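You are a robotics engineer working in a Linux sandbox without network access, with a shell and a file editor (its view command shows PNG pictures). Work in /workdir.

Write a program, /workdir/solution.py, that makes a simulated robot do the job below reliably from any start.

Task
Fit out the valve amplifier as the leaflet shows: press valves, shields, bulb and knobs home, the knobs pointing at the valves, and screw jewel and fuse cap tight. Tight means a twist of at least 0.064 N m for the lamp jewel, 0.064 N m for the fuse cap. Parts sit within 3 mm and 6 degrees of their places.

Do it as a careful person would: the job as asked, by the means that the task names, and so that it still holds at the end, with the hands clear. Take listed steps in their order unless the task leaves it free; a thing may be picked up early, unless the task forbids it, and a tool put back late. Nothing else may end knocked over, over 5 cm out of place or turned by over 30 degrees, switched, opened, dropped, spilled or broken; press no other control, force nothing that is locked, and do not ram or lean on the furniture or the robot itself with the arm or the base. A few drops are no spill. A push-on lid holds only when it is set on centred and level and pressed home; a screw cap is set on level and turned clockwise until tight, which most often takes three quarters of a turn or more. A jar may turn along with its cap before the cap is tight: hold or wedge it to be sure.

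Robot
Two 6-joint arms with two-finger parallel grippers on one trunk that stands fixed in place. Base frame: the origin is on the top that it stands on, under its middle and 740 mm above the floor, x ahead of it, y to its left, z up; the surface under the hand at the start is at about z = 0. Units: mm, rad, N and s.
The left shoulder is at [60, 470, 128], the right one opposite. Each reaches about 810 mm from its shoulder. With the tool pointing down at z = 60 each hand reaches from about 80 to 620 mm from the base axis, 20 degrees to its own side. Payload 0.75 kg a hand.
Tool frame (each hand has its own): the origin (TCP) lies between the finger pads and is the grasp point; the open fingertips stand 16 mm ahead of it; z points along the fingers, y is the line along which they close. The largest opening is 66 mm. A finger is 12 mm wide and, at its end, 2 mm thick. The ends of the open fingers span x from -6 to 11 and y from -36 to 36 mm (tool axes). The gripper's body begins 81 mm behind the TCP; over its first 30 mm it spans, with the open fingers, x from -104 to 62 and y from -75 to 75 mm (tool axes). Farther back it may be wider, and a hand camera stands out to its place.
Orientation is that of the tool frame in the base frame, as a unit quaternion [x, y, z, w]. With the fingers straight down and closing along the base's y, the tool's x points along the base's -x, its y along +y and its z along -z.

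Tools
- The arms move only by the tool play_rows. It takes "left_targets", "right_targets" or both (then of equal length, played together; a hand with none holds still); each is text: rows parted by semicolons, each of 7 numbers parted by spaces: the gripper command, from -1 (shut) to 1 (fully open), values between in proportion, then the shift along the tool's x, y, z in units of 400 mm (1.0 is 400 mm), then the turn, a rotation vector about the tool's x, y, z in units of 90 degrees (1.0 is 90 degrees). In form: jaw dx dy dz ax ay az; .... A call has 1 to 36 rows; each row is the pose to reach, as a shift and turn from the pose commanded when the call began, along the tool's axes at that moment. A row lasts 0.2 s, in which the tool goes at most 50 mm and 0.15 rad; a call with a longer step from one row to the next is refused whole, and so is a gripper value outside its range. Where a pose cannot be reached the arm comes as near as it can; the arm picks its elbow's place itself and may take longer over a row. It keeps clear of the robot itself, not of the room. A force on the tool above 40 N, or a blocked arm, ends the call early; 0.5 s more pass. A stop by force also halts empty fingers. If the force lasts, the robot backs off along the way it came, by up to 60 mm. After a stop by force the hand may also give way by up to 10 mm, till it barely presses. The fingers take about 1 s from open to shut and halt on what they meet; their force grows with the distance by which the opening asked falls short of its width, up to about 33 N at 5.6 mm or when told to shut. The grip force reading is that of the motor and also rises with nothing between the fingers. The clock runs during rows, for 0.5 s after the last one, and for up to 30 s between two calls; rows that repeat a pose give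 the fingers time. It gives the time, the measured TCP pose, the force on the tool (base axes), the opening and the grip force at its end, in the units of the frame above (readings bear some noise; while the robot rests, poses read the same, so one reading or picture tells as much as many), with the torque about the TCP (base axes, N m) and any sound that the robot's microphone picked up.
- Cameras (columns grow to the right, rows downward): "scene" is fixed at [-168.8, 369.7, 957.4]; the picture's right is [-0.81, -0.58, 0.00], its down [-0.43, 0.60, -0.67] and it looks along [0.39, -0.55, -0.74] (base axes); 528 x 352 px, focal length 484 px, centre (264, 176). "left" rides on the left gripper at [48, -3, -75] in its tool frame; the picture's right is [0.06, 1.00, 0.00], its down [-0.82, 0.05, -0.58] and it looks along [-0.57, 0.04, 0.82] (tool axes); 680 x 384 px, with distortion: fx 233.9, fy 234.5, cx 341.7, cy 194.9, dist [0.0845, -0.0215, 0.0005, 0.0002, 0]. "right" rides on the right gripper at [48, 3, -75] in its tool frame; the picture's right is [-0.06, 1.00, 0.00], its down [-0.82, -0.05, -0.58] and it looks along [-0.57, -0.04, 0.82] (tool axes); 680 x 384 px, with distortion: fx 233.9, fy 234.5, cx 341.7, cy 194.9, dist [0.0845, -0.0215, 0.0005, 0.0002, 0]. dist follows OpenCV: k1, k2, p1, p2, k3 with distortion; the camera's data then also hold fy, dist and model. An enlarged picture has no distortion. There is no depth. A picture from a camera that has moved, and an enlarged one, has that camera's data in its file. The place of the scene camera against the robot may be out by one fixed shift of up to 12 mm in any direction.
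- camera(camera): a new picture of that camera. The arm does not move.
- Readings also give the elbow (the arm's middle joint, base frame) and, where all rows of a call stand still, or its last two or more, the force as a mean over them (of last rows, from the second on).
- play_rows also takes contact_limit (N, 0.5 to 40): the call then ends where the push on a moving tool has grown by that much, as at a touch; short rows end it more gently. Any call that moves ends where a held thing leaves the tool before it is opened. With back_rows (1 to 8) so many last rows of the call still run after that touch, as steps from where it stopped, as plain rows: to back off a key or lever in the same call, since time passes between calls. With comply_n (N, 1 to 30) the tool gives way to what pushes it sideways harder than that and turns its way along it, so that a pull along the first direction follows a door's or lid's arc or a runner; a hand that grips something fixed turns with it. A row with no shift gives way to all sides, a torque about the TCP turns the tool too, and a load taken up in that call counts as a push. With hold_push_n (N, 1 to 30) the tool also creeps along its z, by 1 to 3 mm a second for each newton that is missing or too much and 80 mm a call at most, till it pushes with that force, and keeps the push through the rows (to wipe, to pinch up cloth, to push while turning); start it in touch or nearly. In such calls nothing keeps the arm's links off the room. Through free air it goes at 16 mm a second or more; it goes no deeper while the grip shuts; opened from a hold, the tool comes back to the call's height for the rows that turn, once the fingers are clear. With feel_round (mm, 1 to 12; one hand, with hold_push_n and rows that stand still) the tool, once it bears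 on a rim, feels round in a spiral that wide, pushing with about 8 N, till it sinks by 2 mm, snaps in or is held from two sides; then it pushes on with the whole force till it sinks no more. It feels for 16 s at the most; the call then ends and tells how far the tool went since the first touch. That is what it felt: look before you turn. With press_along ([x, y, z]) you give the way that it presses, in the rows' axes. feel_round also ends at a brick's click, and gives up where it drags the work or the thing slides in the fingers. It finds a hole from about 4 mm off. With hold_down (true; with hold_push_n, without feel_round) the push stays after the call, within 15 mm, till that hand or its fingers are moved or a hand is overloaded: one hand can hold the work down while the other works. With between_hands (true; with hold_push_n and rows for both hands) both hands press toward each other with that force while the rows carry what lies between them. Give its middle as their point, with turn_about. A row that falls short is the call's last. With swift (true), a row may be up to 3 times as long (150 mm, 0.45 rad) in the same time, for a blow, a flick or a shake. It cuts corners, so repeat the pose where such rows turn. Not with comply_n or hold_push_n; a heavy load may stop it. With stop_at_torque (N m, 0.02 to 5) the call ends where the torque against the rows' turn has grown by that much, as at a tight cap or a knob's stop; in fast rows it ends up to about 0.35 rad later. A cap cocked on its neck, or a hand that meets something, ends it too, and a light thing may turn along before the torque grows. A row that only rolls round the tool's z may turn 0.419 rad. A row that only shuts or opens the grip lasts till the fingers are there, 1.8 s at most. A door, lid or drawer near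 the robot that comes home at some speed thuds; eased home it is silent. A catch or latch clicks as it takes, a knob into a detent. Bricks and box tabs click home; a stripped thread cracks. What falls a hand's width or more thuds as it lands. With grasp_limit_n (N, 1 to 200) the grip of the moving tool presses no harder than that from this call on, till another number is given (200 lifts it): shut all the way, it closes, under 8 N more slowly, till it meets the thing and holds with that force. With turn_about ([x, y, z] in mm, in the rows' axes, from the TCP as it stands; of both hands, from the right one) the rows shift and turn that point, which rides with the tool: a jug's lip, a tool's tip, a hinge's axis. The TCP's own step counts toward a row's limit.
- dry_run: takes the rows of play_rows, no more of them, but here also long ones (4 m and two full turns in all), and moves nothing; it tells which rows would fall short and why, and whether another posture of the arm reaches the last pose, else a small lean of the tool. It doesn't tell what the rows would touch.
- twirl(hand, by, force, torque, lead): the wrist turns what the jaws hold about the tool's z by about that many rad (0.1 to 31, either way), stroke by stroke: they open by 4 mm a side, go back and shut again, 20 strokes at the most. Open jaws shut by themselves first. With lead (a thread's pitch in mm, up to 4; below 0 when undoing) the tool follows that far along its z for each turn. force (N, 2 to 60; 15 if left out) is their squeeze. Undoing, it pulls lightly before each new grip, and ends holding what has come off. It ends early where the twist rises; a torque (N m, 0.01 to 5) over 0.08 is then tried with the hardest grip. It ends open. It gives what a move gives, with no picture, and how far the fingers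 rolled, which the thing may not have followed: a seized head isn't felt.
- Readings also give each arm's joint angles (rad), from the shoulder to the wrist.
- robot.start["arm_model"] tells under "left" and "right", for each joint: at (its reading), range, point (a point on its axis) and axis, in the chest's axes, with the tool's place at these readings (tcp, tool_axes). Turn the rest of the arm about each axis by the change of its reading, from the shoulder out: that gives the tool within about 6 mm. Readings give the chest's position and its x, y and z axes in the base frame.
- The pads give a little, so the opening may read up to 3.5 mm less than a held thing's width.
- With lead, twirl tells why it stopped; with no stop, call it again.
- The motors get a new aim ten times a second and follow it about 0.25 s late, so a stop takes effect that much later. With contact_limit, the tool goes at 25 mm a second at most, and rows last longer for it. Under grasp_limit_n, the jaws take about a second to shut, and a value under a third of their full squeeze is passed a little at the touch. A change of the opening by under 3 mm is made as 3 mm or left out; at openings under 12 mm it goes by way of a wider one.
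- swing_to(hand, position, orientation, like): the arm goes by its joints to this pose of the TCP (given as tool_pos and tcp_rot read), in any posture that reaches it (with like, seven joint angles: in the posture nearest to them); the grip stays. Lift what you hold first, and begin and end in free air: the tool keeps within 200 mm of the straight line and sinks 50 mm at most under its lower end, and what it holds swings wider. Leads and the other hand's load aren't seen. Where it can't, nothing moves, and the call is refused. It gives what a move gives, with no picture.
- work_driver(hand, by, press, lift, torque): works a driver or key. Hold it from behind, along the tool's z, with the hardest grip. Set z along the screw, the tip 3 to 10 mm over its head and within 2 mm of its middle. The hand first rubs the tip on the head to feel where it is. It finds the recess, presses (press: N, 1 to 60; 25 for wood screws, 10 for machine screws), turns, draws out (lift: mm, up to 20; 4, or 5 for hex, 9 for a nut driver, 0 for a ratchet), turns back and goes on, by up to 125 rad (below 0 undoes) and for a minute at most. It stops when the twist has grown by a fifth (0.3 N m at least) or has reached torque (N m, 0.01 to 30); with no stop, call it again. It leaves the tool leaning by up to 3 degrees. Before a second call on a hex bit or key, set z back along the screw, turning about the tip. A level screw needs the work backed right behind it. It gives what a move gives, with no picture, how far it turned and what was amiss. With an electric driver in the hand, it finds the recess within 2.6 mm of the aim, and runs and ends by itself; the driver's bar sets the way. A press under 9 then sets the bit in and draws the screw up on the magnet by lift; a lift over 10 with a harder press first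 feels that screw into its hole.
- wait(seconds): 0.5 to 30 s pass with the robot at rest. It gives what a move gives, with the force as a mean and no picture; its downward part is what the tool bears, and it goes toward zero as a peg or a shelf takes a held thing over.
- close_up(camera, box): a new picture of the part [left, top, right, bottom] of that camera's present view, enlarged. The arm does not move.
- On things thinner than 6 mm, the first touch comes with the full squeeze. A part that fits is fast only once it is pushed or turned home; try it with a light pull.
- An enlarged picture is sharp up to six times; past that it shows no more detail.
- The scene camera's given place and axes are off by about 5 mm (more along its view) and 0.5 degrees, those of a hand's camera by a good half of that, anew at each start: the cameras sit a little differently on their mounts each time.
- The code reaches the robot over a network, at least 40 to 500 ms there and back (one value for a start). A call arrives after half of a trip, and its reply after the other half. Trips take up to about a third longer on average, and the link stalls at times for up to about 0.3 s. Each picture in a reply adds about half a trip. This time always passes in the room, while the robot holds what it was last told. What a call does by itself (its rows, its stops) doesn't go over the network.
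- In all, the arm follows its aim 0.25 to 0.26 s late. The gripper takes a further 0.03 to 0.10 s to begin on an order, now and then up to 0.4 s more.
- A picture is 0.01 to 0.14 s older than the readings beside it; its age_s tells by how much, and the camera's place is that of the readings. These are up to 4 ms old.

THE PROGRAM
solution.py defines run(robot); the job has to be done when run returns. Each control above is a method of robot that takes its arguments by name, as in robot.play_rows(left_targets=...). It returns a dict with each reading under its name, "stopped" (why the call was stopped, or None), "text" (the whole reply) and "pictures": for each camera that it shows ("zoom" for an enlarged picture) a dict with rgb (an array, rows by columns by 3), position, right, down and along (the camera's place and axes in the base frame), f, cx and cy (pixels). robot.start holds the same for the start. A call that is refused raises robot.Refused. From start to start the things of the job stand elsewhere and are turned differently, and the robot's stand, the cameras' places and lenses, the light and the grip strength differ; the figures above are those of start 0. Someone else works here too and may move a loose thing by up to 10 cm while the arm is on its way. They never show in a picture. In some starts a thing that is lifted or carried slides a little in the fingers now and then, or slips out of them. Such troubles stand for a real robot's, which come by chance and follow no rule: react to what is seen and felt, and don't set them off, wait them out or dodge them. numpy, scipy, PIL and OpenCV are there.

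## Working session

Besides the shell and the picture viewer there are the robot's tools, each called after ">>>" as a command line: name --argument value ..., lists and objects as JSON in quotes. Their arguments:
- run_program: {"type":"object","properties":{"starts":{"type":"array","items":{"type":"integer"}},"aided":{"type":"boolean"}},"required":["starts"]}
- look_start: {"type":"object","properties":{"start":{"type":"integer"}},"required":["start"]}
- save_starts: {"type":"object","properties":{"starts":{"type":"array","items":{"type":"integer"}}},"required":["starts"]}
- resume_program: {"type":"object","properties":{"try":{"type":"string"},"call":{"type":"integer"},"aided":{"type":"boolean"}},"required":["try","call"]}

Start 0 reads:
time_s: 0.0
left_tool_pos: [300.6, 470.1, 324.9]
left_tcp_rot: [-0.001, 1.0, 0.001, -0.006]
left_contact_force: [-1.0, 0.3, 0.0]
left_torque: [-0.02, 0.0, -0.01]
left_opening: 66.0
left_finger_force: 0.1
left_joint angles: [0.002, -0.333, 0.0, 1.587, -0.003, 1.901, 0.002]
left_elbow: [17.9, 469.9, 430.8]
right_tool_pos: [299.7, -460.2, 339.1]
right_tcp_rot: [-0.001, 1.0, -0.001, -0.006]
right_contact_force: [0.7, -0.8, 0.2]
right_torque: [-0.02, -0.01, 0.0]
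right_opening: 66.0
right_finger_force: 0.1
right_joint angles: [0.042, -0.321, 0.0, 1.525, -0.002, 1.95, 0.04]
right_elbow: [22.2, -471.9, 432.0]
chest position: [0.0, -0.0, 128.0]
chest axes: [[1.0, 0.0004, 0.0], [-0.0004, 1.0, 0.0], [0.0, 0.0, 1.0]]
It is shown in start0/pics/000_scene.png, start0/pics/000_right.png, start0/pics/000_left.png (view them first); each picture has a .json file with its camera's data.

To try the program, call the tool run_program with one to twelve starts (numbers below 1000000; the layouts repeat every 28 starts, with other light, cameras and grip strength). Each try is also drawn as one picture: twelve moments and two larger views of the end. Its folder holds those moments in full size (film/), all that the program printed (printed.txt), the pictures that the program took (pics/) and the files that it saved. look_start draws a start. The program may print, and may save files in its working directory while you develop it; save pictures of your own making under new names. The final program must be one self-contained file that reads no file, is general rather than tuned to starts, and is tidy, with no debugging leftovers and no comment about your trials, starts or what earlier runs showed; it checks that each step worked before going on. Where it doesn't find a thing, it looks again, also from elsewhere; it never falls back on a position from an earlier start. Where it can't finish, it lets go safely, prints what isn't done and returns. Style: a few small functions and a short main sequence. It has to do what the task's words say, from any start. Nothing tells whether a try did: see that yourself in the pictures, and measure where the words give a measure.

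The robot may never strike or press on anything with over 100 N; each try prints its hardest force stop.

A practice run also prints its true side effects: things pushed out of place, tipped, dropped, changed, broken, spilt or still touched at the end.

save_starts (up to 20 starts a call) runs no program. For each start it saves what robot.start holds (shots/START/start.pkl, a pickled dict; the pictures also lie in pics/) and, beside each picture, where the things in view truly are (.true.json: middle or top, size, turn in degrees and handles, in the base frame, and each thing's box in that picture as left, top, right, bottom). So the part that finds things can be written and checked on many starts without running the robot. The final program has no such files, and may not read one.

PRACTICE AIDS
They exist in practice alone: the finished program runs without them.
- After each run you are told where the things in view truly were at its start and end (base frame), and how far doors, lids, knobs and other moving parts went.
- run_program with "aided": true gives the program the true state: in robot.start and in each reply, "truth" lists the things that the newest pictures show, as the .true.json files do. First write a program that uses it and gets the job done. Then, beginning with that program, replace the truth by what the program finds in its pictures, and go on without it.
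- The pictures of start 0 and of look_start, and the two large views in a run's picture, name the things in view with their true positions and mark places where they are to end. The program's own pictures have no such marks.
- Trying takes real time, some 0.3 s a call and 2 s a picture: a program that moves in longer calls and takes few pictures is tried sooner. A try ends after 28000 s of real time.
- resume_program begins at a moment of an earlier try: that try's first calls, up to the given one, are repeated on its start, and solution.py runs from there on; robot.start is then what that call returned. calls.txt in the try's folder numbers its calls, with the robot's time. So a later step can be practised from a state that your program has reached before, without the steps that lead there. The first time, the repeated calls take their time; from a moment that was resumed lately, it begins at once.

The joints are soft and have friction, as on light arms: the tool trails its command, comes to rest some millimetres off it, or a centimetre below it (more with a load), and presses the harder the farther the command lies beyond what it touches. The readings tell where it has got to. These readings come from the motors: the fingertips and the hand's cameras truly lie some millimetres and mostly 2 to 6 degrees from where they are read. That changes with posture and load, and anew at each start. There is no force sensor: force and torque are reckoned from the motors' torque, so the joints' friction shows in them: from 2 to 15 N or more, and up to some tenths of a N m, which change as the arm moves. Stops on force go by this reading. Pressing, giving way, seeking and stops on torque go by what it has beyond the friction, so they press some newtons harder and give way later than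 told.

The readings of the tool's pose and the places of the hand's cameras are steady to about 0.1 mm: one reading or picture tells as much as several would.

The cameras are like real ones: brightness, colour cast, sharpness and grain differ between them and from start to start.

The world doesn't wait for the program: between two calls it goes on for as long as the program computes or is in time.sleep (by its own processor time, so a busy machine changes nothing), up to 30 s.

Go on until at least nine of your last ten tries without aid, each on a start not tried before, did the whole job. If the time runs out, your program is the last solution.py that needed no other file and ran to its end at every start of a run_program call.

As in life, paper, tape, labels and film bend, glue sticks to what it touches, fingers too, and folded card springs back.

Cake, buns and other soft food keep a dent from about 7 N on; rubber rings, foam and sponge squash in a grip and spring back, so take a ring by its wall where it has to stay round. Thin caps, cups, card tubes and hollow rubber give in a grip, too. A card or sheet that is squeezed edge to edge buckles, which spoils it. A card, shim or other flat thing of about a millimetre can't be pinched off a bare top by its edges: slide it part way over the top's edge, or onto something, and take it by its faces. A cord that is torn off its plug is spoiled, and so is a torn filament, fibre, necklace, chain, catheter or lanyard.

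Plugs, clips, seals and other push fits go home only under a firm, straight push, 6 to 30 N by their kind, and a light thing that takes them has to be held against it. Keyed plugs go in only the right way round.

```bash
cd /workdir; ls -laR . | head -50; for f in start0/pics/*.json; do echo $f; cat $f; echo; done; nproc; free -g; python3 -V; pip list 2>/dev/null
```

```text
.:
total 16
drwxr-xr-x  4 agent agent 4096 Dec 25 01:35 .
drwxr-xr-x 22 root  root  4096 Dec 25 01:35 ..
drwxr-xr-x  2 agent agent 4096 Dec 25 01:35 pics
drwxr-xr-x  3 agent agent 4096 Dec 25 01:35 start0

./pics:
total 8
drwxr-xr-x 2 agent agent 4096 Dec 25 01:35 .
drwxr-xr-x 4 agent agent 4096 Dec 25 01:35 ..

./start0:
total 12
drwxr-xr-x 3 agent agent 4096 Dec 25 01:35 .
drwxr-xr-x 4 agent agent 4096 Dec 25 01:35 ..
drwxr-xr-x 2 agent agent 4096 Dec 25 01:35 pics

./start0/pics:
total 1052
drwxr-xr-x 2 agent agent   4096 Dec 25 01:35 .
drwxr-xr-x 3 agent agent   4096 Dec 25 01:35 ..
-rw-r--r-- 1 agent agent    272 Jan  1  1970 000_left.json
-rw-r--r-- 1 agent agent 372433 Jan  1  1970 000_left.png
-rw-r--r-- 1 agent agent    274 Jan  1  1970 000_right.json
-rw-r--r-- 1 agent agent 390882 Jan  1  1970 000_right.png
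-rw-r--r-- 1 agent agent    196 Jan  1  1970 000_scene.json
-rw-r--r-- 1 agent agent 290426 Jan  1  1970 000_scene.png
start0/pics/000_left.json
{"position": [253.9, 466.8, 401.0], "right": [-0.0603, 0.9982, 0.0026], "down": [0.8236, 0.0482, 0.5651], "along": [0.5639, 0.0361, -0.825], "f": 233.9, "cx": 341.7, "cy": 194.9, "fy": 234.5, "dist": [0.0845, -0.0215, 0.0005, 0.0002, 0], "model": "radial", "age_s": 0.024}
start0/pics/000_right.json
{"position": [252.3, -457.0, 415.4], "right": [0.0597, 0.9982, -0.0039], "down": [0.8234, -0.047, 0.5655], "along": [0.5643, -0.037, -0.8247], "f": 233.9, "cx": 341.7, "cy": 194.9, "fy": 234.5, "dist": [0.0845, -0.0215, 0.0005, 0.0002, 0], "model": "radial", "age_s": 0.032}
start0/pics/000_scene.json
{"position": [-168.8, 369.7, 957.4], "right": [-0.8143, -0.5805, 0.0], "down": [-0.4306, 0.6041, -0.6705], "along": [0.3892, -0.546, -0.7419], "f": 483.6, "cx": 264.0, "cy": 176.0, "age_s": 0.123}
2
               total        used        free      shared  buff/cache   available
Mem:               3           0           3           0           0           3
Swap:              0           0           0
Python 3.13.15
```

View /workdir/start0/pics/000_scene.png

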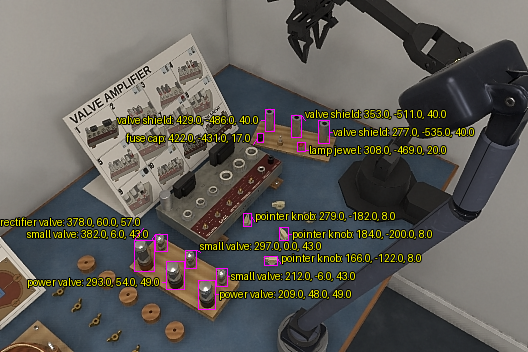

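View /workdir/start0/pics/000_right.png

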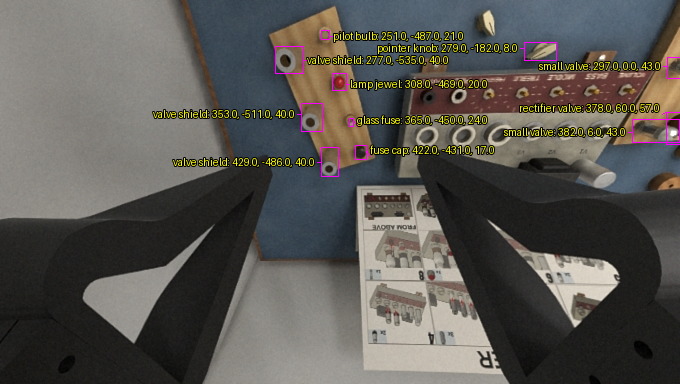

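View /workdir/start0/pics/000_left.png

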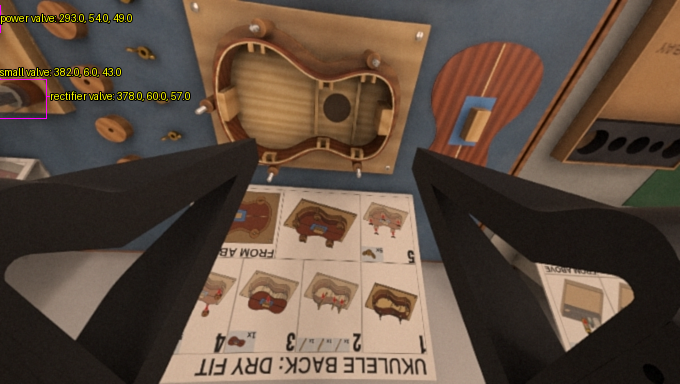

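>>> save_starts --starts '[0,1,2,3,4,5,6,7,8,9,10,11,12,13,14,15,16,17,18,19]'

```text
shots/0: start.pkl, pics/000_scene.true.json, pics/000_right.true.json, pics/000_left.true.json
shots/1: start.pkl, pics/000_scene.true.json, pics/000_right.true.json, pics/000_left.true.json
shots/2: start.pkl, pics/000_scene.true.json, pics/000_right.true.json, pics/000_left.true.json
shots/3: start.pkl, pics/000_scene.true.json, pics/000_right.true.json, pics/000_left.true.json
shots/4: start.pkl, pics/000_scene.true.json, pics/000_right.true.json, pics/000_left.true.json
shots/5: start.pkl, pics/000_scene.true.json, pics/000_right.true.json, pics/000_left.true.json
shots/6: start.pkl, pics/000_scene.true.json, pics/000_right.true.json, pics/000_left.true.json
shots/7: start.pkl, pics/000_scene.true.json, pics/000_right.true.json, pics/000_left.true.json
shots/8: start.pkl, pics/000_scene.true.json, pics/000_right.true.json, pics/000_left.true.json
shots/9: start.pkl, pics/000_scene.true.json, pics/000_right.true.json, pics/000_left.true.json
shots/10: start.pkl, pics/000_scene.true.json, pics/000_right.true.json, pics/000_left.true.json
shots/11: start.pkl, pics/000_scene.true.json, pics/000_right.true.json, pics/000_left.true.json
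shots/12: start.pkl, pics/000_scene.true.json, pics/000_right.true.json, pics/000_left.true.json
shots/13: start.pkl, pics/000_scene.true.json, pics/000_right.true.json, pics/000_left.true.json
shots/14: start.pkl, pics/000_scene.true.json, pics/000_right.true.json, pics/000_left.true.json
shots/15: start.pkl, pics/000_scene.true.json, pics/000_right.true.json, pics/000_left.true.json
shots/16: start.pkl, pics/000_scene.true.json, pics/000_right.true.json, pics/000_left.true.json
shots/17: start.pkl, pics/000_scene.true.json, pics/000_right.true.json, pics/000_left.true.json
shots/18: start.pkl, pics/000_scene.true.json, pics/000_right.true.json, pics/000_left.true.json
shots/19: start.pkl, pics/000_scene.true.json, pics/000_right.true.json, pics/000_left.true.json
```

>>> look_start --start 1

```text
time_s: 0.0
left_tool_pos: [300.3, 469.7, 314.6]
left_tcp_rot: [0.0, 1.0, 0.001, -0.006]
left_contact_force: [0.1, 0.7, 0.1]
left_torque: [-0.06, 0.01, 0.0]
left_opening: 66.0
left_finger_force: 0.1
left_joint angles: [0.003, -0.344, 0.0, 1.632, -0.002, 1.866, 0.002]
left_elbow: [14.8, 470.0, 431.0]
right_tool_pos: [278.4, -348.5, 319.9]
right_tcp_rot: [0.002, 1.0, -0.003, -0.005]
right_contact_force: [0.6, -0.2, -0.1]
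right_torque: [0.03, -0.02, 0.03]
right_opening: 66.0
right_finger_force: 0.1
right_joint angles: [0.508, -0.311, 0.0, 1.585, 0.0, 1.88, 0.511]
right_elbow: [30.0, -487.1, 432.0]
chest position: [-0.0, -0.1, 127.9]
chest axes: [[1.0, 0.0004, 0.0], [-0.0004, 1.0, 0.0], [0.0, 0.0, 1.0]]
pictures: runs/002_start1/pics/000_scene.png, runs/002_start1/pics/000_right.png, runs/002_start1/pics/000_left.png
```

View /workdir/runs/002_start1/pics/000_scene.png

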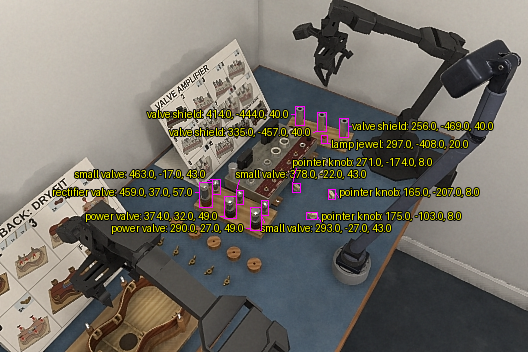

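View /workdir/runs/002_start1/pics/000_right.png

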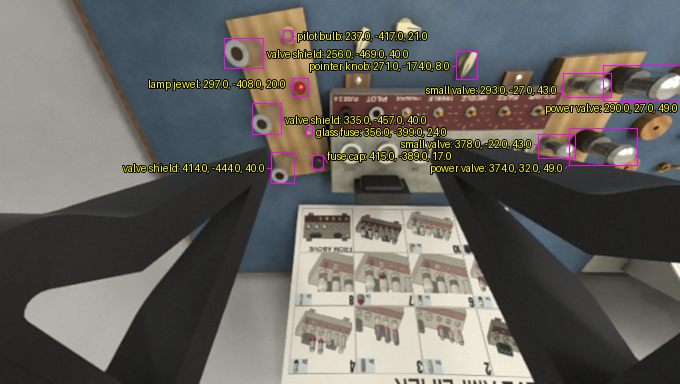

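```bash
cd /workdir; mkdir -p dev view; cat > dev/montage.py <<'E'
import pickle, numpy as np, cv2, sys
def mont(ims, cols):
    h,w=ims[0].shape[:2]
    rows=(len(ims)+cols-1)//cols
    M=np.zeros((rows*h,cols*w,3),np.uint8)
    for i,im in enumerate(ims):
        M[i//cols*h:(i//cols+1)*h,i%cols*w:(i%cols+1)*w]=im
    return M
if __name__=='__main__':
  for cam in ['scene','right']:
    for part,rng in enumerate([range(0,9),range(9,18)]):
        ims=[]
        for s in rng:
            st=pickle.load(open(f'shots/{s}/start.pkl','rb'))
            im=st['pictures'][cam]['rgb'][:,:,::-1].copy()
            cv2.putText(im,str(s),(5,25),0,0.8,(0,255,255),2)
            ims.append(im)
        cv2.imwrite(f'view/m_{cam}_{part}.png',mont(ims,3))
E
python3 dev/montage.py
python3 - <<'E'
import json,pickle
for s in range(20):
    t=json.load(open(f'/workdir/shots/{s}/pics/000_scene.true.json'))['things']
    st=pickle.load(open(f'/workdir/shots/{s}/start.pkl','rb'))
    print(s,'L',st['left_tool_pos'],'R',st['right_tool_pos'],st['pictures']['scene']['position'], st['chest position'])
    print('   ',[(x['name'][:7],*[int(v) for v in x['centre'][:2]],int(x['yaw'])) for x in t])
E
```

```text
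0 L [300.6, 470.1, 324.9] R [299.7, -460.2, 339.1] [-168.8  369.7  957.4] [0.0, -0.0, 128.0]
    [('glass f', 365, -450, -72), ('small v', 212, -6, -86), ('valve s', 277, -535, -72), ('small v', 297, 0, -86), ('valve s', 353, -511, -72), ('small v', 382, 6, -86), ('valve s', 429, -486, -72), ('power v', 209, 48, -86), ('power v', 293, 54, -86), ('rectifi', 378, 60, -86), ('pilot b', 251, -487, -72), ('lamp je', 308, -469, -72), ('fuse ca', 422, -431, -72), ('pointer', 166, -122, -55), ('pointer', 279, -182, -154), ('pointer', 184, -200, -115)]
1 L [300.3, 469.7, 314.6] R [278.4, -348.5, 319.9] [-179.7  732.6 1143.7] [-0.0, -0.1, 127.9]
    [('glass f', 356, -399, -81), ('small v', 293, -27, -87), ('valve s', 256, -469, -81), ('small v', 378, -22, -87), ('valve s', 335, -457, -81), ('small v', 463, -17, -87), ('valve s', 414, -444, -81), ('power v', 290, 27, -87), ('power v', 374, 32, -87), ('rectifi', 459, 37, -87), ('pilot b', 237, -417, -81), ('lamp je', 297, -408, -81), ('fuse ca', 415, -389, -81), ('pointer', 175, -103, -64), ('pointer', 165, -207, -124), ('pointer', 271, -174, -105)]
2 L [397.1, 470.5, 274.4] R [347.2, -413.8, 279.8] [-112.7  585.5  849.5] [0.1, 0.0, 127.9]
    [('glass f', 377, -426, -96), ('small v', 196, -8, -91), ('valve s', 262, -468, -96), ('small v', 281, -10, -91), ('valve s', 341, -476, -96), ('small v', 366, -11, -91), ('valve s', 421, -485, -96), ('power v', 197, 46, -91), ('power v', 282, 44, -91), ('rectifi', 367, 43, -91), ('lamp je', 317, -419, -96), ('fuse ca', 437, -432, -96), ('pointer', 277, -189, -97), ('pointer', 227, -103, -153), ('pointer', 274, -233, -79), ('pointer', 219, -174, -64)]
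3 L [396.7, 471.2, 297.4] R [281.8, -434.3, 303.2] [-181.8  894.3  979.5] [0.1, -0.0, 128.1]
    [('glass f', 355, -412, -72), ('small v', 265, 6, -85), ('valve s', 266, -497, -72), ('small v', 349, 14, -85), ('valve s', 343, -472, -72), ('small v', 434, 22, -85), ('valve s', 419, -448, -72), ('power v', 260, 60, -85), ('power v', 344, 68, -85), ('rectifi', 429, 75, -85), ('pilot b', 241, -448, -72), ('lamp je', 298, -430, -72), ('fuse ca', 412, -394, -72), ('pointer', 280, -183, -57), ('pointer', 214, -159, -103), ('pointer', 193, -200, -87)]
4 L [395.7, 470.5, 250.5] R [375.0, -394.2, 255.2] [-323.7  753.5 1102.7] [0.0, -0.1, 128.1]
    [('glass f', 354, -450, -94), ('small v', 165, -3, -93), ('valve s', 240, -495, -94), ('small v', 250, -8, -93), ('valve s', 320, -501, -94), ('small v', 335, -12, -93), ('valve s', 400, -507, -94), ('power v', 168, 51, -93), ('power v', 253, 46, -93), ('rectifi', 338, 41, -93), ('lamp je', 294, -445, -94), ('fuse ca', 413, -454, -94), ('pointer', 163, -102, -45), ('pointer', 174, -181, -147), ('pointer', 230, -204, -64), ('pointer', 207, -259, -6)]
5 L [300.1, 470.1, 310.0] R [272.8, -369.3, 315.1] [-286.5  607.4  673.4] [0.0, 0.2, 127.9]
    [('glass f', 363, -469, -120), ('small v', 231, -12, -81), ('valve s', 240, -462, -120), ('small v', 315, 1, -81), ('valve s', 310, -501, -120), ('small v', 398, 15, -81), ('valve s', 379, -541, -120), ('power v', 222, 41, -81), ('power v', 306, 55, -81), ('rectifi', 390, 68, -81), ('pilot b', 258, -410, -120), ('lamp je', 311, -440, -120), ('fuse ca', 415, -499, -120), ('pointer', 236, -90, -60), ('pointer', 174, -254, -155), ('pointer', 258, -147, -53)]
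6 L [300.6, 470.6, 324.1] R [360.6, -465.6, 328.3] [-106.7  696.3  698.4] [0.0, 0.1, 128.1]
    [('glass f', 350, -400, -87), ('valve s', 243, -459, -87), ('small v', 371, -16, -94), ('valve s', 322, -455, -87), ('small v', 456, -22, -94), ('valve s', 402, -451, -87), ('power v', 290, 43, -94), ('power v', 374, 38, -94), ('rectifi', 459, 32, -94), ('lamp je', 290, -403, -87), ('fuse ca', 410, -397, -87), ('pointer', 230, -95, -59), ('pointer', 205, -155, -112), ('pointer', 282, -269, -100), ('pointer', 247, -222, -21), ('pointer', 149, -192, -144)]
7 L [300.5, 470.3, 324.7] R [295.9, -383.1, 356.7] [ 30.6 455.4 995.5] [-0.0, 0.2, 128.0]
    [('glass f', 495, -413, -79), ('small v', 251, 0, -86), ('valve s', 397, -487, -79), ('small v', 335, 6, -86), ('valve s', 476, -472, -79), ('small v', 420, 11, -86), ('valve s', 554, -457, -79), ('power v', 247, 54, -86), ('power v', 332, 59, -86), ('rectifi', 417, 65, -86), ('pilot b', 377, -436, -79), ('lamp je', 436, -424, -79), ('fuse ca', 554, -402, -79), ('pointer', 200, -68, -42), ('pointer', 284, -163, -131), ('pointer', 211, -193, -83)]
8 L [300.3, 470.5, 324.3] R [300.7, -372.1, 331.5] [-155.8  653.3 1236.6] [0.1, 0.0, 127.9]
    [('glass f', 353, -463, -95), ('small v', 282, 10, -92), ('valve s', 239, -507, -95), ('small v', 366, 6, -92), ('valve s', 318, -514, -95), ('small v', 451, 3, -92), ('valve s', 398, -522, -95), ('power v', 284, 64, -92), ('power v', 369, 60, -92), ('rectifi', 454, 57, -92), ('pilot b', 234, -452, -95), ('lamp je', 293, -458, -95), ('fuse ca', 413, -469, -95), ('pointer', 163, -180, -61), ('pointer', 244, -158, -108), ('pointer', 279, -247, -82)]
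9 L [396.1, 469.6, 250.2] R [301.8, -398.8, 255.9] [-184.1  459.   899.1] [0.0, 0.1, 127.9]
    [('glass f', 320, -409, -100), ('small v', 218, 7, -101), ('valve s', 202, -442, -100), ('small v', 302, -9, -101), ('valve s', 281, -457, -100), ('small v', 385, -25, -101), ('valve s', 360, -471, -100), ('power v', 229, 60, -101), ('power v', 312, 44, -101), ('rectifi', 396, 28, -101), ('lamp je', 261, -398, -100), ('fuse ca', 379, -420, -100), ('pointer', 162, -117, -43), ('pointer', 255, -155, -138), ('pointer', 196, -209, -82), ('pointer', 244, -254, 0)]
10 L [300.5, 470.0, 324.9] R [273.5, -317.0, 349.0] [-158.7  497.5  867.3] [0.0, 0.1, 128.0]
    [('glass f', 361, -418, -90), ('small v', 252, 12, -101), ('valve s', 251, -471, -90), ('small v', 336, -4, -101), ('valve s', 331, -471, -90), ('small v', 419, -21, -101), ('valve s', 411, -472, -90), ('power v', 262, 65, -101), ('power v', 346, 49, -101), ('rectifi', 429, 33, -101), ('pilot b', 241, -417, -90), ('lamp je', 301, -417, -90), ('fuse ca', 421, -418, -90), ('pointer', 209, -95, -52), ('pointer', 242, -148, -154), ('pointer', 258, -200, -67)]
11 L [300.5, 470.5, 324.9] R [307.6, -468.5, 339.4] [-43.7 627.1 842.2] [0.1, 0.0, 128.0]
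    [('glass f', 388, -401, -82), ('small v', 180, 20, -89), ('valve s', 286, -469, -82), ('small v', 265, 21, -89), ('valve s', 366, -458, -82), ('small v', 350, 23, -89), ('valve s', 445, -447, -82), ('power v', 180, 74, -89), ('power v', 265, 75, -89), ('rectifi', 350, 77, -89), ('pilot b', 269, -417, -82), ('lamp je', 328, -409, -82), ('fuse ca', 447, -392, -82), ('pointer', 147, -220, -91), ('pointer', 193, -111, -153), ('pointer', 225, -201, -81)]
12 L [300.1, 470.4, 311.1] R [306.1, -401.7, 316.0] [ 84.2 599.7 914.6] [-0.2, 0.1, 128.0]
    [('glass f', 374, -435, -96), ('small v', 210, 18, -89), ('valve s', 259, -477, -96), ('small v', 295, 20, -89), ('valve s', 338, -485, -96), ('small v', 380, 23, -89), ('valve s', 418, -493, -96), ('power v', 208, 72, -89), ('power v', 293, 74, -89), ('rectifi', 378, 77, -89), ('pilot b', 255, -422, -96), ('lamp je', 314, -428, -96), ('fuse ca', 434, -441, -96), ('pointer', 161, -194, -96), ('pointer', 287, -166, -141), ('pointer', 206, -127, -109)]
13 L [397.1, 470.4, 303.2] R [277.7, -312.9, 307.5] [-297.9  792.9 1075.3] [-0.0, -0.0, 128.1]
    [('glass f', 329, -455, -88), ('small v', 261, 19, -100), ('valve s', 221, -512, -88), ('small v', 345, 4, -100), ('valve s', 301, -510, -88), ('small v', 429, -11, -100), ('valve s', 381, -507, -88), ('power v', 271, 72, -100), ('power v', 355, 57, -100), ('rectifi', 438, 42, -100), ('pilot b', 209, -459, -88), ('lamp je', 269, -457, -88), ('fuse ca', 389, -453, -88), ('pointer', 279, -206, -33), ('pointer', 239, -134, -143), ('pointer', 220, -208, -52)]
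14 L [395.9, 469.8, 250.1] R [330.3, -412.5, 255.9] [ 29.3 495.  955.4] [0.0, -0.1, 127.9]
    [('glass f', 364, -438, -80), ('small v', 253, -19, -81), ('valve s', 265, -510, -80), ('small v', 337, -6, -81), ('valve s', 344, -497, -80), ('small v', 421, 8, -81), ('valve s', 423, -483, -80), ('power v', 245, 34, -81), ('power v', 329, 48, -81), ('rectifi', 412, 61, -81), ('lamp je', 305, -449, -80), ('fuse ca', 423, -428, -80), ('pointer', 188, -86, -73), ('pointer', 287, -207, -142), ('pointer', 202, -218, -78), ('pointer', 249, -272, -59)]
15 L [397.2, 469.4, 287.0] R [313.2, -359.1, 293.6] [-238.3  462.   833.3] [0.0, 0.0, 127.9]
    [('glass f', 372, -424, -95), ('small v', 277, -27, -77), ('valve s', 258, -468, -95), ('small v', 360, -8, -77), ('valve s', 337, -475, -95), ('small v', 443, 10, -77), ('valve s', 417, -482, -95), ('power v', 265, 26, -77), ('power v', 348, 45, -77), ('rectifi', 431, 63, -77), ('pilot b', 252, -413, -95), ('lamp je', 312, -418, -95), ('fuse ca', 432, -429, -95), ('pointer', 176, -75, -39), ('pointer', 266, -149, -138), ('pointer', 194, -195, -55)]
16 L [300.3, 469.9, 325.2] R [308.5, -381.8, 336.5] [-179.7  571.3  829.1] [-0.0, 0.0, 128.0]
    [('glass f', 314, -424, -92), ('small v', 151, -27, -88), ('valve s', 203, -475, -92), ('small v', 236, -25, -88), ('valve s', 283, -478, -92), ('small v', 321, -22, -88), ('valve s', 363, -480, -92), ('power v', 149, 27, -88), ('power v', 234, 29, -88), ('rectifi', 319, 32, -88), ('lamp je', 254, -423, -92), ('fuse ca', 374, -426, -92), ('pointer', 234, -86, -63), ('pointer', 258, -145, -134), ('pointer', 235, -192, -83), ('pointer', 169, -217, -11)]
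17 L [397.0, 469.9, 299.5] R [284.6, -427.0, 304.4] [-73.6 503.3 907.1] [0.1, -0.2, 127.9]
    [('glass f', 377, -426, -82), ('small v', 291, 15, -90), ('valve s', 275, -495, -82), ('small v', 376, 15, -90), ('valve s', 355, -484, -82), ('small v', 461, 16, -90), ('valve s', 434, -472, -82), ('power v', 291, 69, -90), ('power v', 376, 69, -90), ('rectifi', 461, 70, -90), ('pilot b', 258, -443, -82), ('lamp je', 317, -434, -82), ('fuse ca', 436, -417, -82), ('pointer', 216, -48, -75), ('pointer', 239, -128, -103), ('pointer', 249, -208, -83)]
18 L [300.4, 470.9, 321.4] R [332.7, -479.0, 325.9] [-240.8  514.4  777.3] [0.0, 0.2, 128.2]
    [('glass f', 359, -441, -57), ('small v', 263, 7, -89), ('valve s', 297, -547, -57), ('small v', 348, 8, -89), ('valve s', 364, -503, -57), ('small v', 433, 9, -89), ('valve s', 431, -459, -57), ('power v', 262, 61, -89), ('power v', 347, 62, -89), ('rectifi', 432, 63, -89), ('pilot b', 259, -507, -57), ('lamp je', 309, -474, -57), ('fuse ca', 409, -408, -57), ('pointer', 150, -205, -87), ('pointer', 282, -229, -106), ('pointer', 214, -129, -51)]
19 L [300.2, 469.8, 325.2] R [323.6, -501.7, 338.6] [-148.2  666.7  723.6] [0.2, -0.1, 128.0]
    [('glass f', 335, -434, -106), ('small v', 243, 9, -87), ('valve s', 214, -456, -106), ('small v', 328, 13, -87), ('valve s', 292, -478, -106), ('small v', 413, 18, -87), ('valve s', 369, -499, -106), ('power v', 240, 63, -87), ('power v', 325, 67, -87), ('rectifi', 410, 71, -87), ('lamp je', 277, -418, -106), ('fuse ca', 393, -450, -106), ('pointer', 280, -172, -97), ('pointer', 193, -162, -142), ('pointer', 276, -276, -70), ('pointer', 180, -216, -73)]
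```

View /workdir/view/m_scene_0.png

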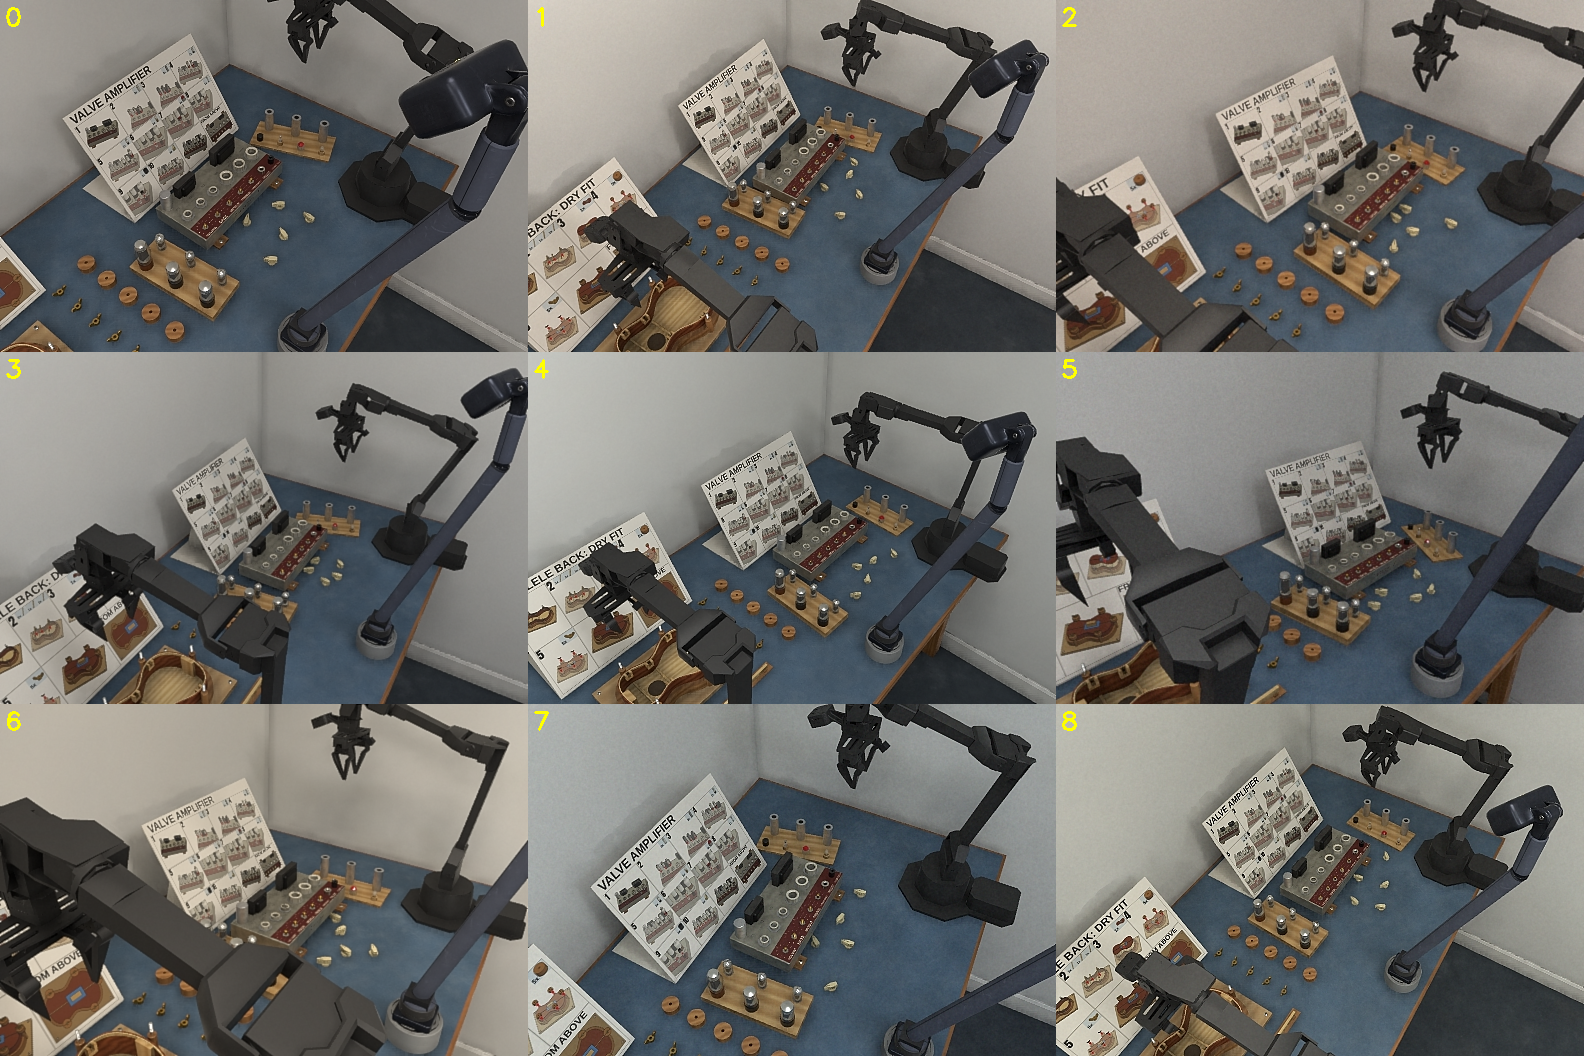

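```bash
cd /workdir; cat > solution.py <<'E'
import numpy as np, pickle, time, sys, os
from scipy.spatial.transform import Rotation as Rot
def run(robot):
    print([a for a in dir(robot) if not a.startswith('_')])
    print(os.getcwd(), sys.version)
    for box in ([55,25,250,235],[60,60,150,150],[130,30,220,120],[90,130,180,220],[150,90,240,180],[150,135,290,255],[245,100,345,170],[125,225,245,325]):
        r=robot.close_up(camera='scene',box=box)
        print(r['text']); print({k:(v if k!='rgb' else v.shape) for k,v in r['pictures']['zoom'].items()})
    for box in ([350,180,520,380],[390,40,640,200],[260,0,390,180]):
        r=robot.close_up(camera='right',box=box)
        print(r['text']); print({k:(v if k!='rgb' else v.shape) for k,v in r['pictures']['zoom'].items()})
    r=robot.play_rows(right_targets='1 0 0.1 0 0 0 0;1 0 0.2 0 0 0 0;1 0 0.3 0 0 0 0;1 0 0.4 0 0 0 0;1 0 0.5 0 0 0 0')
    print({k:v for k,v in r.items() if k!='pictures'}); print(r['pictures'].keys())
    r=robot.camera(camera='right')
    print({k:v for k,v in r.items() if k!='pictures'}); print(r['pictures'].keys())
    r=robot.dry_run(right_targets='1 0 1.0 0 0 0 0;1 0 1.2 0 0 0 0')
    print({k:v for k,v in r.items() if k!='pictures'})
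E
```

```text
(no output)
```

>>> run_program --starts '[0]' --aided true

```text
start 0: the program ran to its end; ended at 3 s after 14 calls; force stops 0; side effects: none; picture: runs/003_start0/film.png
truly, at the start (base frame, mm): glass fuse middle [365.0, -450.0, 24.0], turned -72.0 degrees; small valve middle [212.0, -6.0, 43.0], turned -86.0 degrees; valve shield middle [277.0, -535.0, 40.0], turned -72.0 degrees; small valve middle [297.0, 0.0, 43.0], turned -86.0 degrees; valve shield middle [353.0, -511.0, 40.0], turned -72.0 degrees; small valve middle [382.0, 6.0, 43.0], turned -86.0 degrees; valve shield middle [429.0, -486.0, 40.0], turned -72.0 degrees; power valve middle [209.0, 48.0, 49.0], turned -86.0 degrees; power valve middle [293.0, 54.0, 49.0], turned -86.0 degrees; rectifier valve middle [378.0, 60.0, 57.0], turned -86.0 degrees; pilot bulb middle [251.0, -487.0, 21.0], turned -72.0 degrees; lamp jewel middle [308.0, -469.0, 20.0], turned -72.0 degrees; fuse cap middle [422.0, -431.0, 17.0], turned -72.0 degrees; pointer knob middle [166.0, -122.0, 8.0], turned -55.0 degrees; pointer knob middle [279.0, -182.0, 8.0], turned -154.0 degrees; pointer knob middle [184.0, -200.0, 8.0], turned -115.0 degrees
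truly, at the end (base frame, mm): glass fuse middle [365.0, -450.0, 24.0], turned -72.0 degrees; small valve middle [212.0, -6.0, 43.0], turned -86.0 degrees; valve shield middle [277.0, -535.0, 40.0], turned -72.0 degrees; small valve middle [297.0, 0.0, 43.0], turned -86.0 degrees; valve shield middle [353.0, -511.0, 40.0], turned -72.0 degrees; small valve middle [382.0, 6.0, 43.0], turned -86.0 degrees; valve shield middle [429.0, -486.0, 40.0], turned -72.0 degrees; power valve middle [209.0, 48.0, 49.0], turned -86.0 degrees; power valve middle [293.0, 54.0, 49.0], turned -86.0 degrees; rectifier valve middle [378.0, 60.0, 57.0], turned -86.0 degrees; pilot bulb middle [251.0, -487.0, 21.0], turned -72.0 degrees; lamp jewel middle [308.0, -469.0, 20.0], turned -72.0 degrees; fuse cap middle [422.0, -431.0, 17.0], turned -72.0 degrees; pointer knob middle [166.0, -122.0, 8.0], turned -55.0 degrees; pointer knob middle [279.0, -182.0, 8.0], turned -154.0 degrees; pointer knob middle [184.0, -200.0, 8.0], turned -115.0 degrees
ts end (1 is at the shoulder); short by 241.0 mm and 0.0 rad; no clear posture reaches the last pose from here)', 'right hand would fall short': 'row 1, 2 (row 1: joint 5 at its end (1 is at the shoulder); short by 241.0 mm and 0.0 rad; no clear posture reaches the last pose from here)', 'truth': [{'name': 'glass fuse', 'centre': [365.0, -450.0, 24.0], 'size': [6.0, 6.0, 32.0], 'yaw': -72.0, 'tilt': 0, 'foot_top_z': [8.0, 40.0]}, {'name': 'small valve', 'centre': [212.0, -6.0, 43.0], 'size': [21.0, 20.0, 59.0], 'yaw': -86.0, 'tilt': 0, 'foot_top_z': [13.0, 72.0]}, {'name': 'valve shield', 'centre': [277.0, -535.0, 40.0], 'size': [24.0, 26.0, 63.0], 'yaw': -72.0, 'tilt': 0, 'foot_top_z': [8.0, 71.0]}, {'name': 'small valve', 'centre': [297.0, 0.0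, 43.0], 'size': [21.0, 20.0, 59.0], 'yaw': -86.0, 'tilt': 0, 'foot_top_z': [13.0, 72.0]}, {'name': 'valve shield', 'centre': [353.0, -511.0, 40.0], 'size': [24.0, 26.0, 63.0], 'yaw': -72.0, 'tilt': 0, 'foot_top_z': [8.0, 71.0]}, {'name': 'small valve', 'centre': [382.0, 6.0, 43.0], 'size': [21.0, 20.0, 59.0], 'yaw': -86.0, 'tilt': 0, 'foot_top_z': [13.0, 72.0]}, {'name': 'valve shield', 'centre': [429.0, -486.0, 40.0], 'size': [24.0, 26.0, 63.0], 'yaw': -72.0, 'tilt': 0, 'foot_top_z': [8.0, 71.0]}, {'name': 'power valve', 'centre': [209.0, 48.0, 49.0], 'size': [32.0, 31.0, 85.0], 'yaw': -86.0, 'tilt': 0, 'foot_top_z': [6.0, 92.0]}, {'name': 'power valve', 'centre': [293.0, 54.0, 49.0], 'size': [32.0, 31.0, 85.0], 'yaw': -86.0, 'tilt': 0, 'foot_top_z': [6.0, 92.0]}, {'name': 'rectifier valve', 'centre': [378.0, 60.0, 57.0], 'size': [37.0, 37.0, 101.0], 'yaw': -86.0, 'tilt': 0, 'foot_top_z': [6.0, 107.0]}, {'name': 'pilot bulb', 'centre': [251.0, -487.0, 21.0], 'size': [10.0, 10.0, 26.0], 'yaw': -72.0, 'tilt': 0, 'foot_top_z': [8.0, 35.0]}, {'name': 'lamp jewel', 'centre': [308.0, -469.0, 20.0], 'size': [20.0, 21.0, 24.0], 'yaw': -72.0, 'tilt': 0, 'foot_top_z': [8.0, 32.0]}, {'name': 'fuse cap', 'centre': [422.0, -431.0, 17.0], 'size': [19.0, 19.0, 18.0], 'yaw': -72.0, 'tilt': 0, 'foot_top_z': [8.0, 26.0]}, {'name': 'pointer knob', 'centre': [166.0, -122.0, 8.0], 'size': [19.0, 32.0, 16.0], 'yaw': -55.0, 'tilt': 0, 'foot_top_z': [0.0, 16.0]}, {'name': 'pointer knob', 'centre': [279.0, -182.0, 8.0], 'size': [19.0, 32.0, 16.0], 'yaw': -154.0, 'tilt': 0, 'foot_top_z': [0.0, 16.0]}, {'name': 'pointer knob', 'centre': [184.0, -200.0, 8.0], 'size': [19.0, 32.0, 16.0], 'yaw': -115.0, 'tilt': 0, 'foot_top_z': [0.0, 16.0]}]}
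```

```bash
cd /workdir; ls -R runs/003_start0; cut -c1-700 runs/003_start0/printed.txt; cat runs/003_start0/calls.txt
```

```text
runs/003_start0:
calls.txt
film
film.png
pics
printed.txt
solution.py

runs/003_start0/film:
00_0s.png
01_0s.png
02_0s.png
03_0s.png
04_0s.png
05_0s.png
06_3s.png
07_3s.png
08_3s.png
09_3s.png
10_3s.png
11_3s.png

runs/003_start0/pics:
000_left.json
000_left.png
000_right.json
000_right.png
000_scene.json
000_scene.png
001_zoom.json
001_zoom.png
002_zoom.json
002_zoom.png
003_zoom.json
003_zoom.png
004_zoom.json
004_zoom.png
005_zoom.json
005_zoom.png
006_zoom.json
006_zoom.png
007_zoom.json
007_zoom.png
008_zoom.json
008_zoom.png
009_zoom.json
009_zoom.png
010_zoom.json
010_zoom.png
011_zoom.json
011_zoom.png
013_right.json
013_right.png
['Refused', 'start']
/workdir/runs/003_start0 3.13.15 (main, Aug  5 2026, 12:25:43) [GCC 15.3.0]
1.68 times; it has an f, cx and cy of its own
{'position': array([-168.8,  369.7,  957.4]), 'right': array([-0.8143, -0.5805,  0.    ]), 'down': array([-0.4306,  0.6041, -0.6705]), 'along': array([ 0.3892, -0.546 , -0.7419]), 'f': 810.5, 'cx': 442.5, 'cy': 253.1, 'age_s': 0.09, 'rgb': (352, 528, 3)}
3.91 times; it has an f, cx and cy of its own
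{'position': array([-168.8,  369.7,  957.4]), 'right': array([-0.8143, -0.5805,  0.    ]), 'down': array([-0.4306,  0.6041, -0.6705]), 'along': array([ 0.3892, -0.546 , -0.7419]), 'f': 1891.2, 'cx': 885.9, 'cy': 453.7, 'age_s': 0.067, 'rgb': (352, 528, 3)}
3.91 times; it has an f, cx and cy of its own
{'position': array([-168.8,  369.7,  957.4]), 'right': array([-0.8143, -0.5805,  0.    ]), 'down': array([-0.4306,  0.6041, -0.6705]), 'along': array([ 0.3892, -0.546 , -0.7419]), 'f': 1891.2, 'cx': 612.1, 'cy': 571.0, 'age_s': 0.11, 'rgb': (352, 528, 3)}
3.91 times; it has an f, cx and cy of its own
{'position': array([-168.8,  369.7,  957.4]), 'right': array([-0.8143, -0.5805,  0.    ]), 'down': array([-0.4306,  0.6041, -0.6705]), 'along': array([ 0.3892, -0.546 , -0.7419]), 'f': 1891.2, 'cx': 768.5, 'cy': 179.9, 'age_s': 0.097, 'rgb': (352, 528, 3)}
3.91 times; it has an f, cx and cy of its own
{'position': array([-168.8,  369.7,  957.4]), 'right': array([-0.8143, -0.5805,  0.    ]), 'down': array([-0.4306,  0.6041, -0.6705]), 'along': array([ 0.3892, -0.546 , -0.7419]), 'f': 1891.2, 'cx': 533.9, 'cy': 336.4, 'age_s': 0.064, 'rgb': (352, 528, 3)}
2.93 times; it has an f, cx and cy of its own
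{'position': array([-168.8,  369.7,  957.4]), 'right': array([-0.8143, -0.5805,  0.    ]), 'down': array([-0.4306,  0.6041, -0.6705]), 'along': array([ 0.3892, -0.546 , -0.7419]), 'f': 1418.4, 'cx': 393.1, 'cy': 120.3, 'age_s': 0.06, 'rgb': (352, 528, 3)}
5.03 times; it has an f, cx and cy of its own
{'position': array([-168.8,  369.7,  957.4]), 'right': array([-0.8143, -0.5805,  0.    ]), 'down': array([-0.4306,  0.6041, -0.6705]), 'along': array([ 0.3892, -0.546 , -0.7419]), 'f': 2431.6, 'cx': 108.1, 'cy': 382.2, 'age_s': 0.104, 'rgb': (352, 528, 3)}
3.52 times; it has an f, cx and cy of its own
{'position': array([-168.8,  369.7,  957.4]), 'right': array([-0.8143, -0.5805,  0.    ]), 'down': array([-0.4306,  0.6041, -0.6705]), 'along': array([ 0.3892, -0.546 , -0.7419]), 'f': 1702.1, 'cx': 542.1, 'cy': -172.5, 'age_s': 0.081, 'rgb': (352, 528, 3)}
2.01 times; it has an f, cx and cy of its own
{'position': array([ 252.2, -457.2,  415.4]), 'right': array([ 0.0603,  0.9982, -0.0046]), 'down': array([ 0.8233, -0.0471,  0.5656]), 'along': array([ 0.5643, -0.0378, -0.8246]), 'f': 469.0, 'cx': 160.0, 'cy': 29.7, 'age_s': 0.043, 'rgb': (385, 680, 3)}
2.49 times; it has an f, cx and cy of its own
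{'position': array([ 252.2, -457.2,  415.4]), 'right': array([ 0.0603,  0.9982, -0.0046]), 'down': array([ 0.8233, -0.0471,  0.5656]), 'along': array([ 0.5643, -0.0378, -0.8246]), 'f': 582.1, 'cx': -62.9, 'cy': 372.2, 'age_s': 0.029, 'rgb': (385, 680, 3)}
2.25 times; it has an f, cx and cy of its own
{'position': array([ 252.2, -457.2,  415.4]), 'right': array([ 0.0603,  0.9982, -0.0046]), 'down': array([ 0.8233, -0.0471,  0.5656]), 'along': array([ 0.5643, -0.0378, -0.8246]), 'f': 525.2, 'cx': 376.7, 'cy': 417.9, 'age_s': 0.04, 'rgb': (385, 680, 3)}
{'stopped': None, 'text': "time_s: 2.9\nleft_tool_pos: [300.8, 470.0, 324.8]\nleft_tcp_rot: [-0.001, 1.0, 0.001, -0.006]\nleft_contact_force: [-0.3, 0.3, 0.6]\nleft_torque: [0.06, 0.02, 0.05]\nleft_opening: 66.0\nleft_finger_force: 0.1\nleft_joint angles: [0.002, -0.333, 0.0, 1.587, -0.002, 1.901, 0.002]\nleft_elbow: [17.9, 469.9, 430.8]\nright_tool_pos: [298.3, -260.9, 336.8]\nright_tcp_rot: [-0.002, 1.0, -0.007, -0.005]\nright_contact_force: [-3.3, -2.2, -6.0]\nright_torque: [0.06, -0.1, 0.02]\nright_opening: 66.0\nright_finger_force: 0.1\nright_joint angles: [0.723, -0.066, 0.0, 1.279, -0.003, 1.946, 0.717]\nright_elbow: [90.1, -444.1, 431.0]\nright joints allow a turn about the tool's z 
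dict_keys([])
{'stopped': None, 'text': 'taken', 'taken': '', 'truth': [{'name': 'glass fuse', 'centre': [365.0, -450.0, 24.0], 'size': [6.0, 6.0, 32.0], 'yaw': -72.0, 'tilt': 0, 'foot_top_z': [8.0, 40.0]}, {'name': 'small valve', 'centre': [212.0, -6.0, 43.0], 'size': [21.0, 20.0, 59.0], 'yaw': -86.0, 'tilt': 0, 'foot_top_z': [13.0, 72.0]}, {'name': 'valve shield', 'centre': [277.0, -535.0, 40.0], 'size': [24.0, 26.0, 63.0], 'yaw': -72.0, 'tilt': 0, 'foot_top_z': [8.0, 71.0]}, {'name': 'small valve', 'centre': [297.0, 0.0, 43.0], 'size': [21.0, 20.0, 59.0], 'yaw': -86.0, 'tilt': 0, 'foot_top_z': [13.0, 72.0]}, {'name': 'valve shield', 'centre': [353.0, -511.0, 40.0], 'size': [24.0, 26.0, 63.0], 'yaw': -7
dict_keys(['right'])
{'stopped': None, 'text': 'right hand would fall short: row 1, 2 (row 1: joint 5 at its end (1 is at the shoulder); short by 241.0 mm and 0.0 rad; no clear posture reaches the last pose from here)', 'right hand would fall short': 'row 1, 2 (row 1: joint 5 at its end (1 is at the shoulder); short by 241.0 mm and 0.0 rad; no clear posture reaches the last pose from here)', 'truth': [{'name': 'glass fuse', 'centre': [365.0, -450.0, 24.0], 'size': [6.0, 6.0, 32.0], 'yaw': -72.0, 'tilt': 0, 'foot_top_z': [8.0, 40.0]}, {'name': 'small valve', 'centre': [212.0, -6.0, 43.0], 'size': [21.0, 20.0, 59.0], 'yaw': -86.0, 'tilt': 0, 'foot_top_z': [13.0, 72.0]}, {'name': 'valve shield', 'centre': [277.0, -
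1 0.1 s close_up
2 0.2 s close_up
3 0.3 s close_up
4 0.4 s close_up
5 0.5 s close_up
6 0.7 s close_up
7 0.8 s close_up
8 0.9 s close_up
9 1.0 s close_up
10 1.1 s close_up
11 1.2 s close_up
12 2.9 s play_rows
13 2.9 s camera
14 3.0 s dry_run
```

View /workdir/runs/003_start0/pics/001_zoom.png

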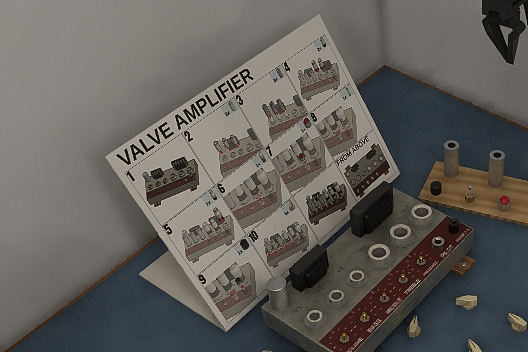

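```bash
cd /workdir; python3 - <<'E'
import cv2,sys
sys.path.insert(0,'dev')
from montage import mont
ims=[cv2.imread(f'runs/003_start0/pics/{i:03d}_zoom.png') for i in (2,3,4,5,6,7,8)]
cv2.imwrite('view/a.png',mont(ims,3))
ims=[cv2.imread(f'runs/003_start0/pics/{i:03d}_zoom.png')[:384] for i in (9,10,11)]+[cv2.imread('runs/003_start0/pics/013_right.png')]
cv2.imwrite('view/b.png',mont(ims,2))
E
grep -n "joints allow" runs/003_start0/printed.txt | cut -c500-2200
```

```text
.02]\nright_opening: 66.0\nright_finger_force: 0.1\nright_joint angles: [0.723, -0.066, 0.0, 1.279, -0.003, 1.946, 0.717]\nright_elbow: [90.1, -444.1, 431.0]\nright joints allow a turn about the tool's z of: [2.269, -3.665]\nchest position: [0.0, -0.0, 128.0]\nchest axes: [[1.0, 0.0, 0.0], [0.0, 1.0, 0.0], [0.0, 0.0, 1.0]]", 'time_s': 2.9, 'left_tool_pos': [300.8, 470.0, 324.8], 'left_tcp_rot': [-0.001, 1.0, 0.001, -0.006], 'left_contact_force': [-0.3, 0.3, 0.6], 'left_torque': [0.06, 0.02, 0.05], 'left_opening': 66.0, 'left_finger_force': 0.1, 'left_joint angles': [0.002, -0.333, 0.0, 1.587, -0.002, 1.901, 0.002], 'left_elbow': [17.9, 469.9, 430.8], 'right_tool_pos': [298.3, -260.9, 336.8], 'right_tcp_rot': [-0.002, 1.0, -0.007, -0.005], 'right_contact_force': [-3.3, -2.2, -6.0], 'right_torque': [0.06, -0.1, 0.02], 'right_opening': 66.0, 'right_finger_force': 0.1, 'right_joint angles': [0.723, -0.066, 0.0, 1.279, -0.003, 1.946, 0.717], 'right_elbow': [90.1, -444.1, 431.0], "right joints allow a turn about the tool's z of": [2.269, -3.665], 'chest position': [0.0, -0.0, 128.0], 'chest axes': [[1.0, 0.0, 0.0], [0.0, 1.0, 0.0], [0.0, 0.0, 1.0]], 'truth': [{'name': 'glass fuse', 'centre': [365.0, -450.0, 24.0], 'size': [6.0, 6.0, 32.0], 'yaw': -72.0, 'tilt': 0, 'foot_top_z': [8.0, 40.0]}, {'name': 'small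 valve', 'centre': [212.0, -6.0, 43.0], 'size': [21.0, 20.0, 59.0], 'yaw': -86.0, 'tilt': 0, 'foot_top_z': [13.0, 72.0]}, {'name': 'valve shield', 'centre': [277.0, -535.0, 40.0], 'size': [24.0, 26.0, 63.0], 'yaw': -72.0, 'tilt': 0, 'foot_top_z': [8.0, 71.0]}, {'name': 'small valve', 'centre': [297.0, 0.0, 43.0], 'size': [21.0, 20.0, 59.0], 'yaw': -86.0, 'tilt': 0, 'foot_top_z
```

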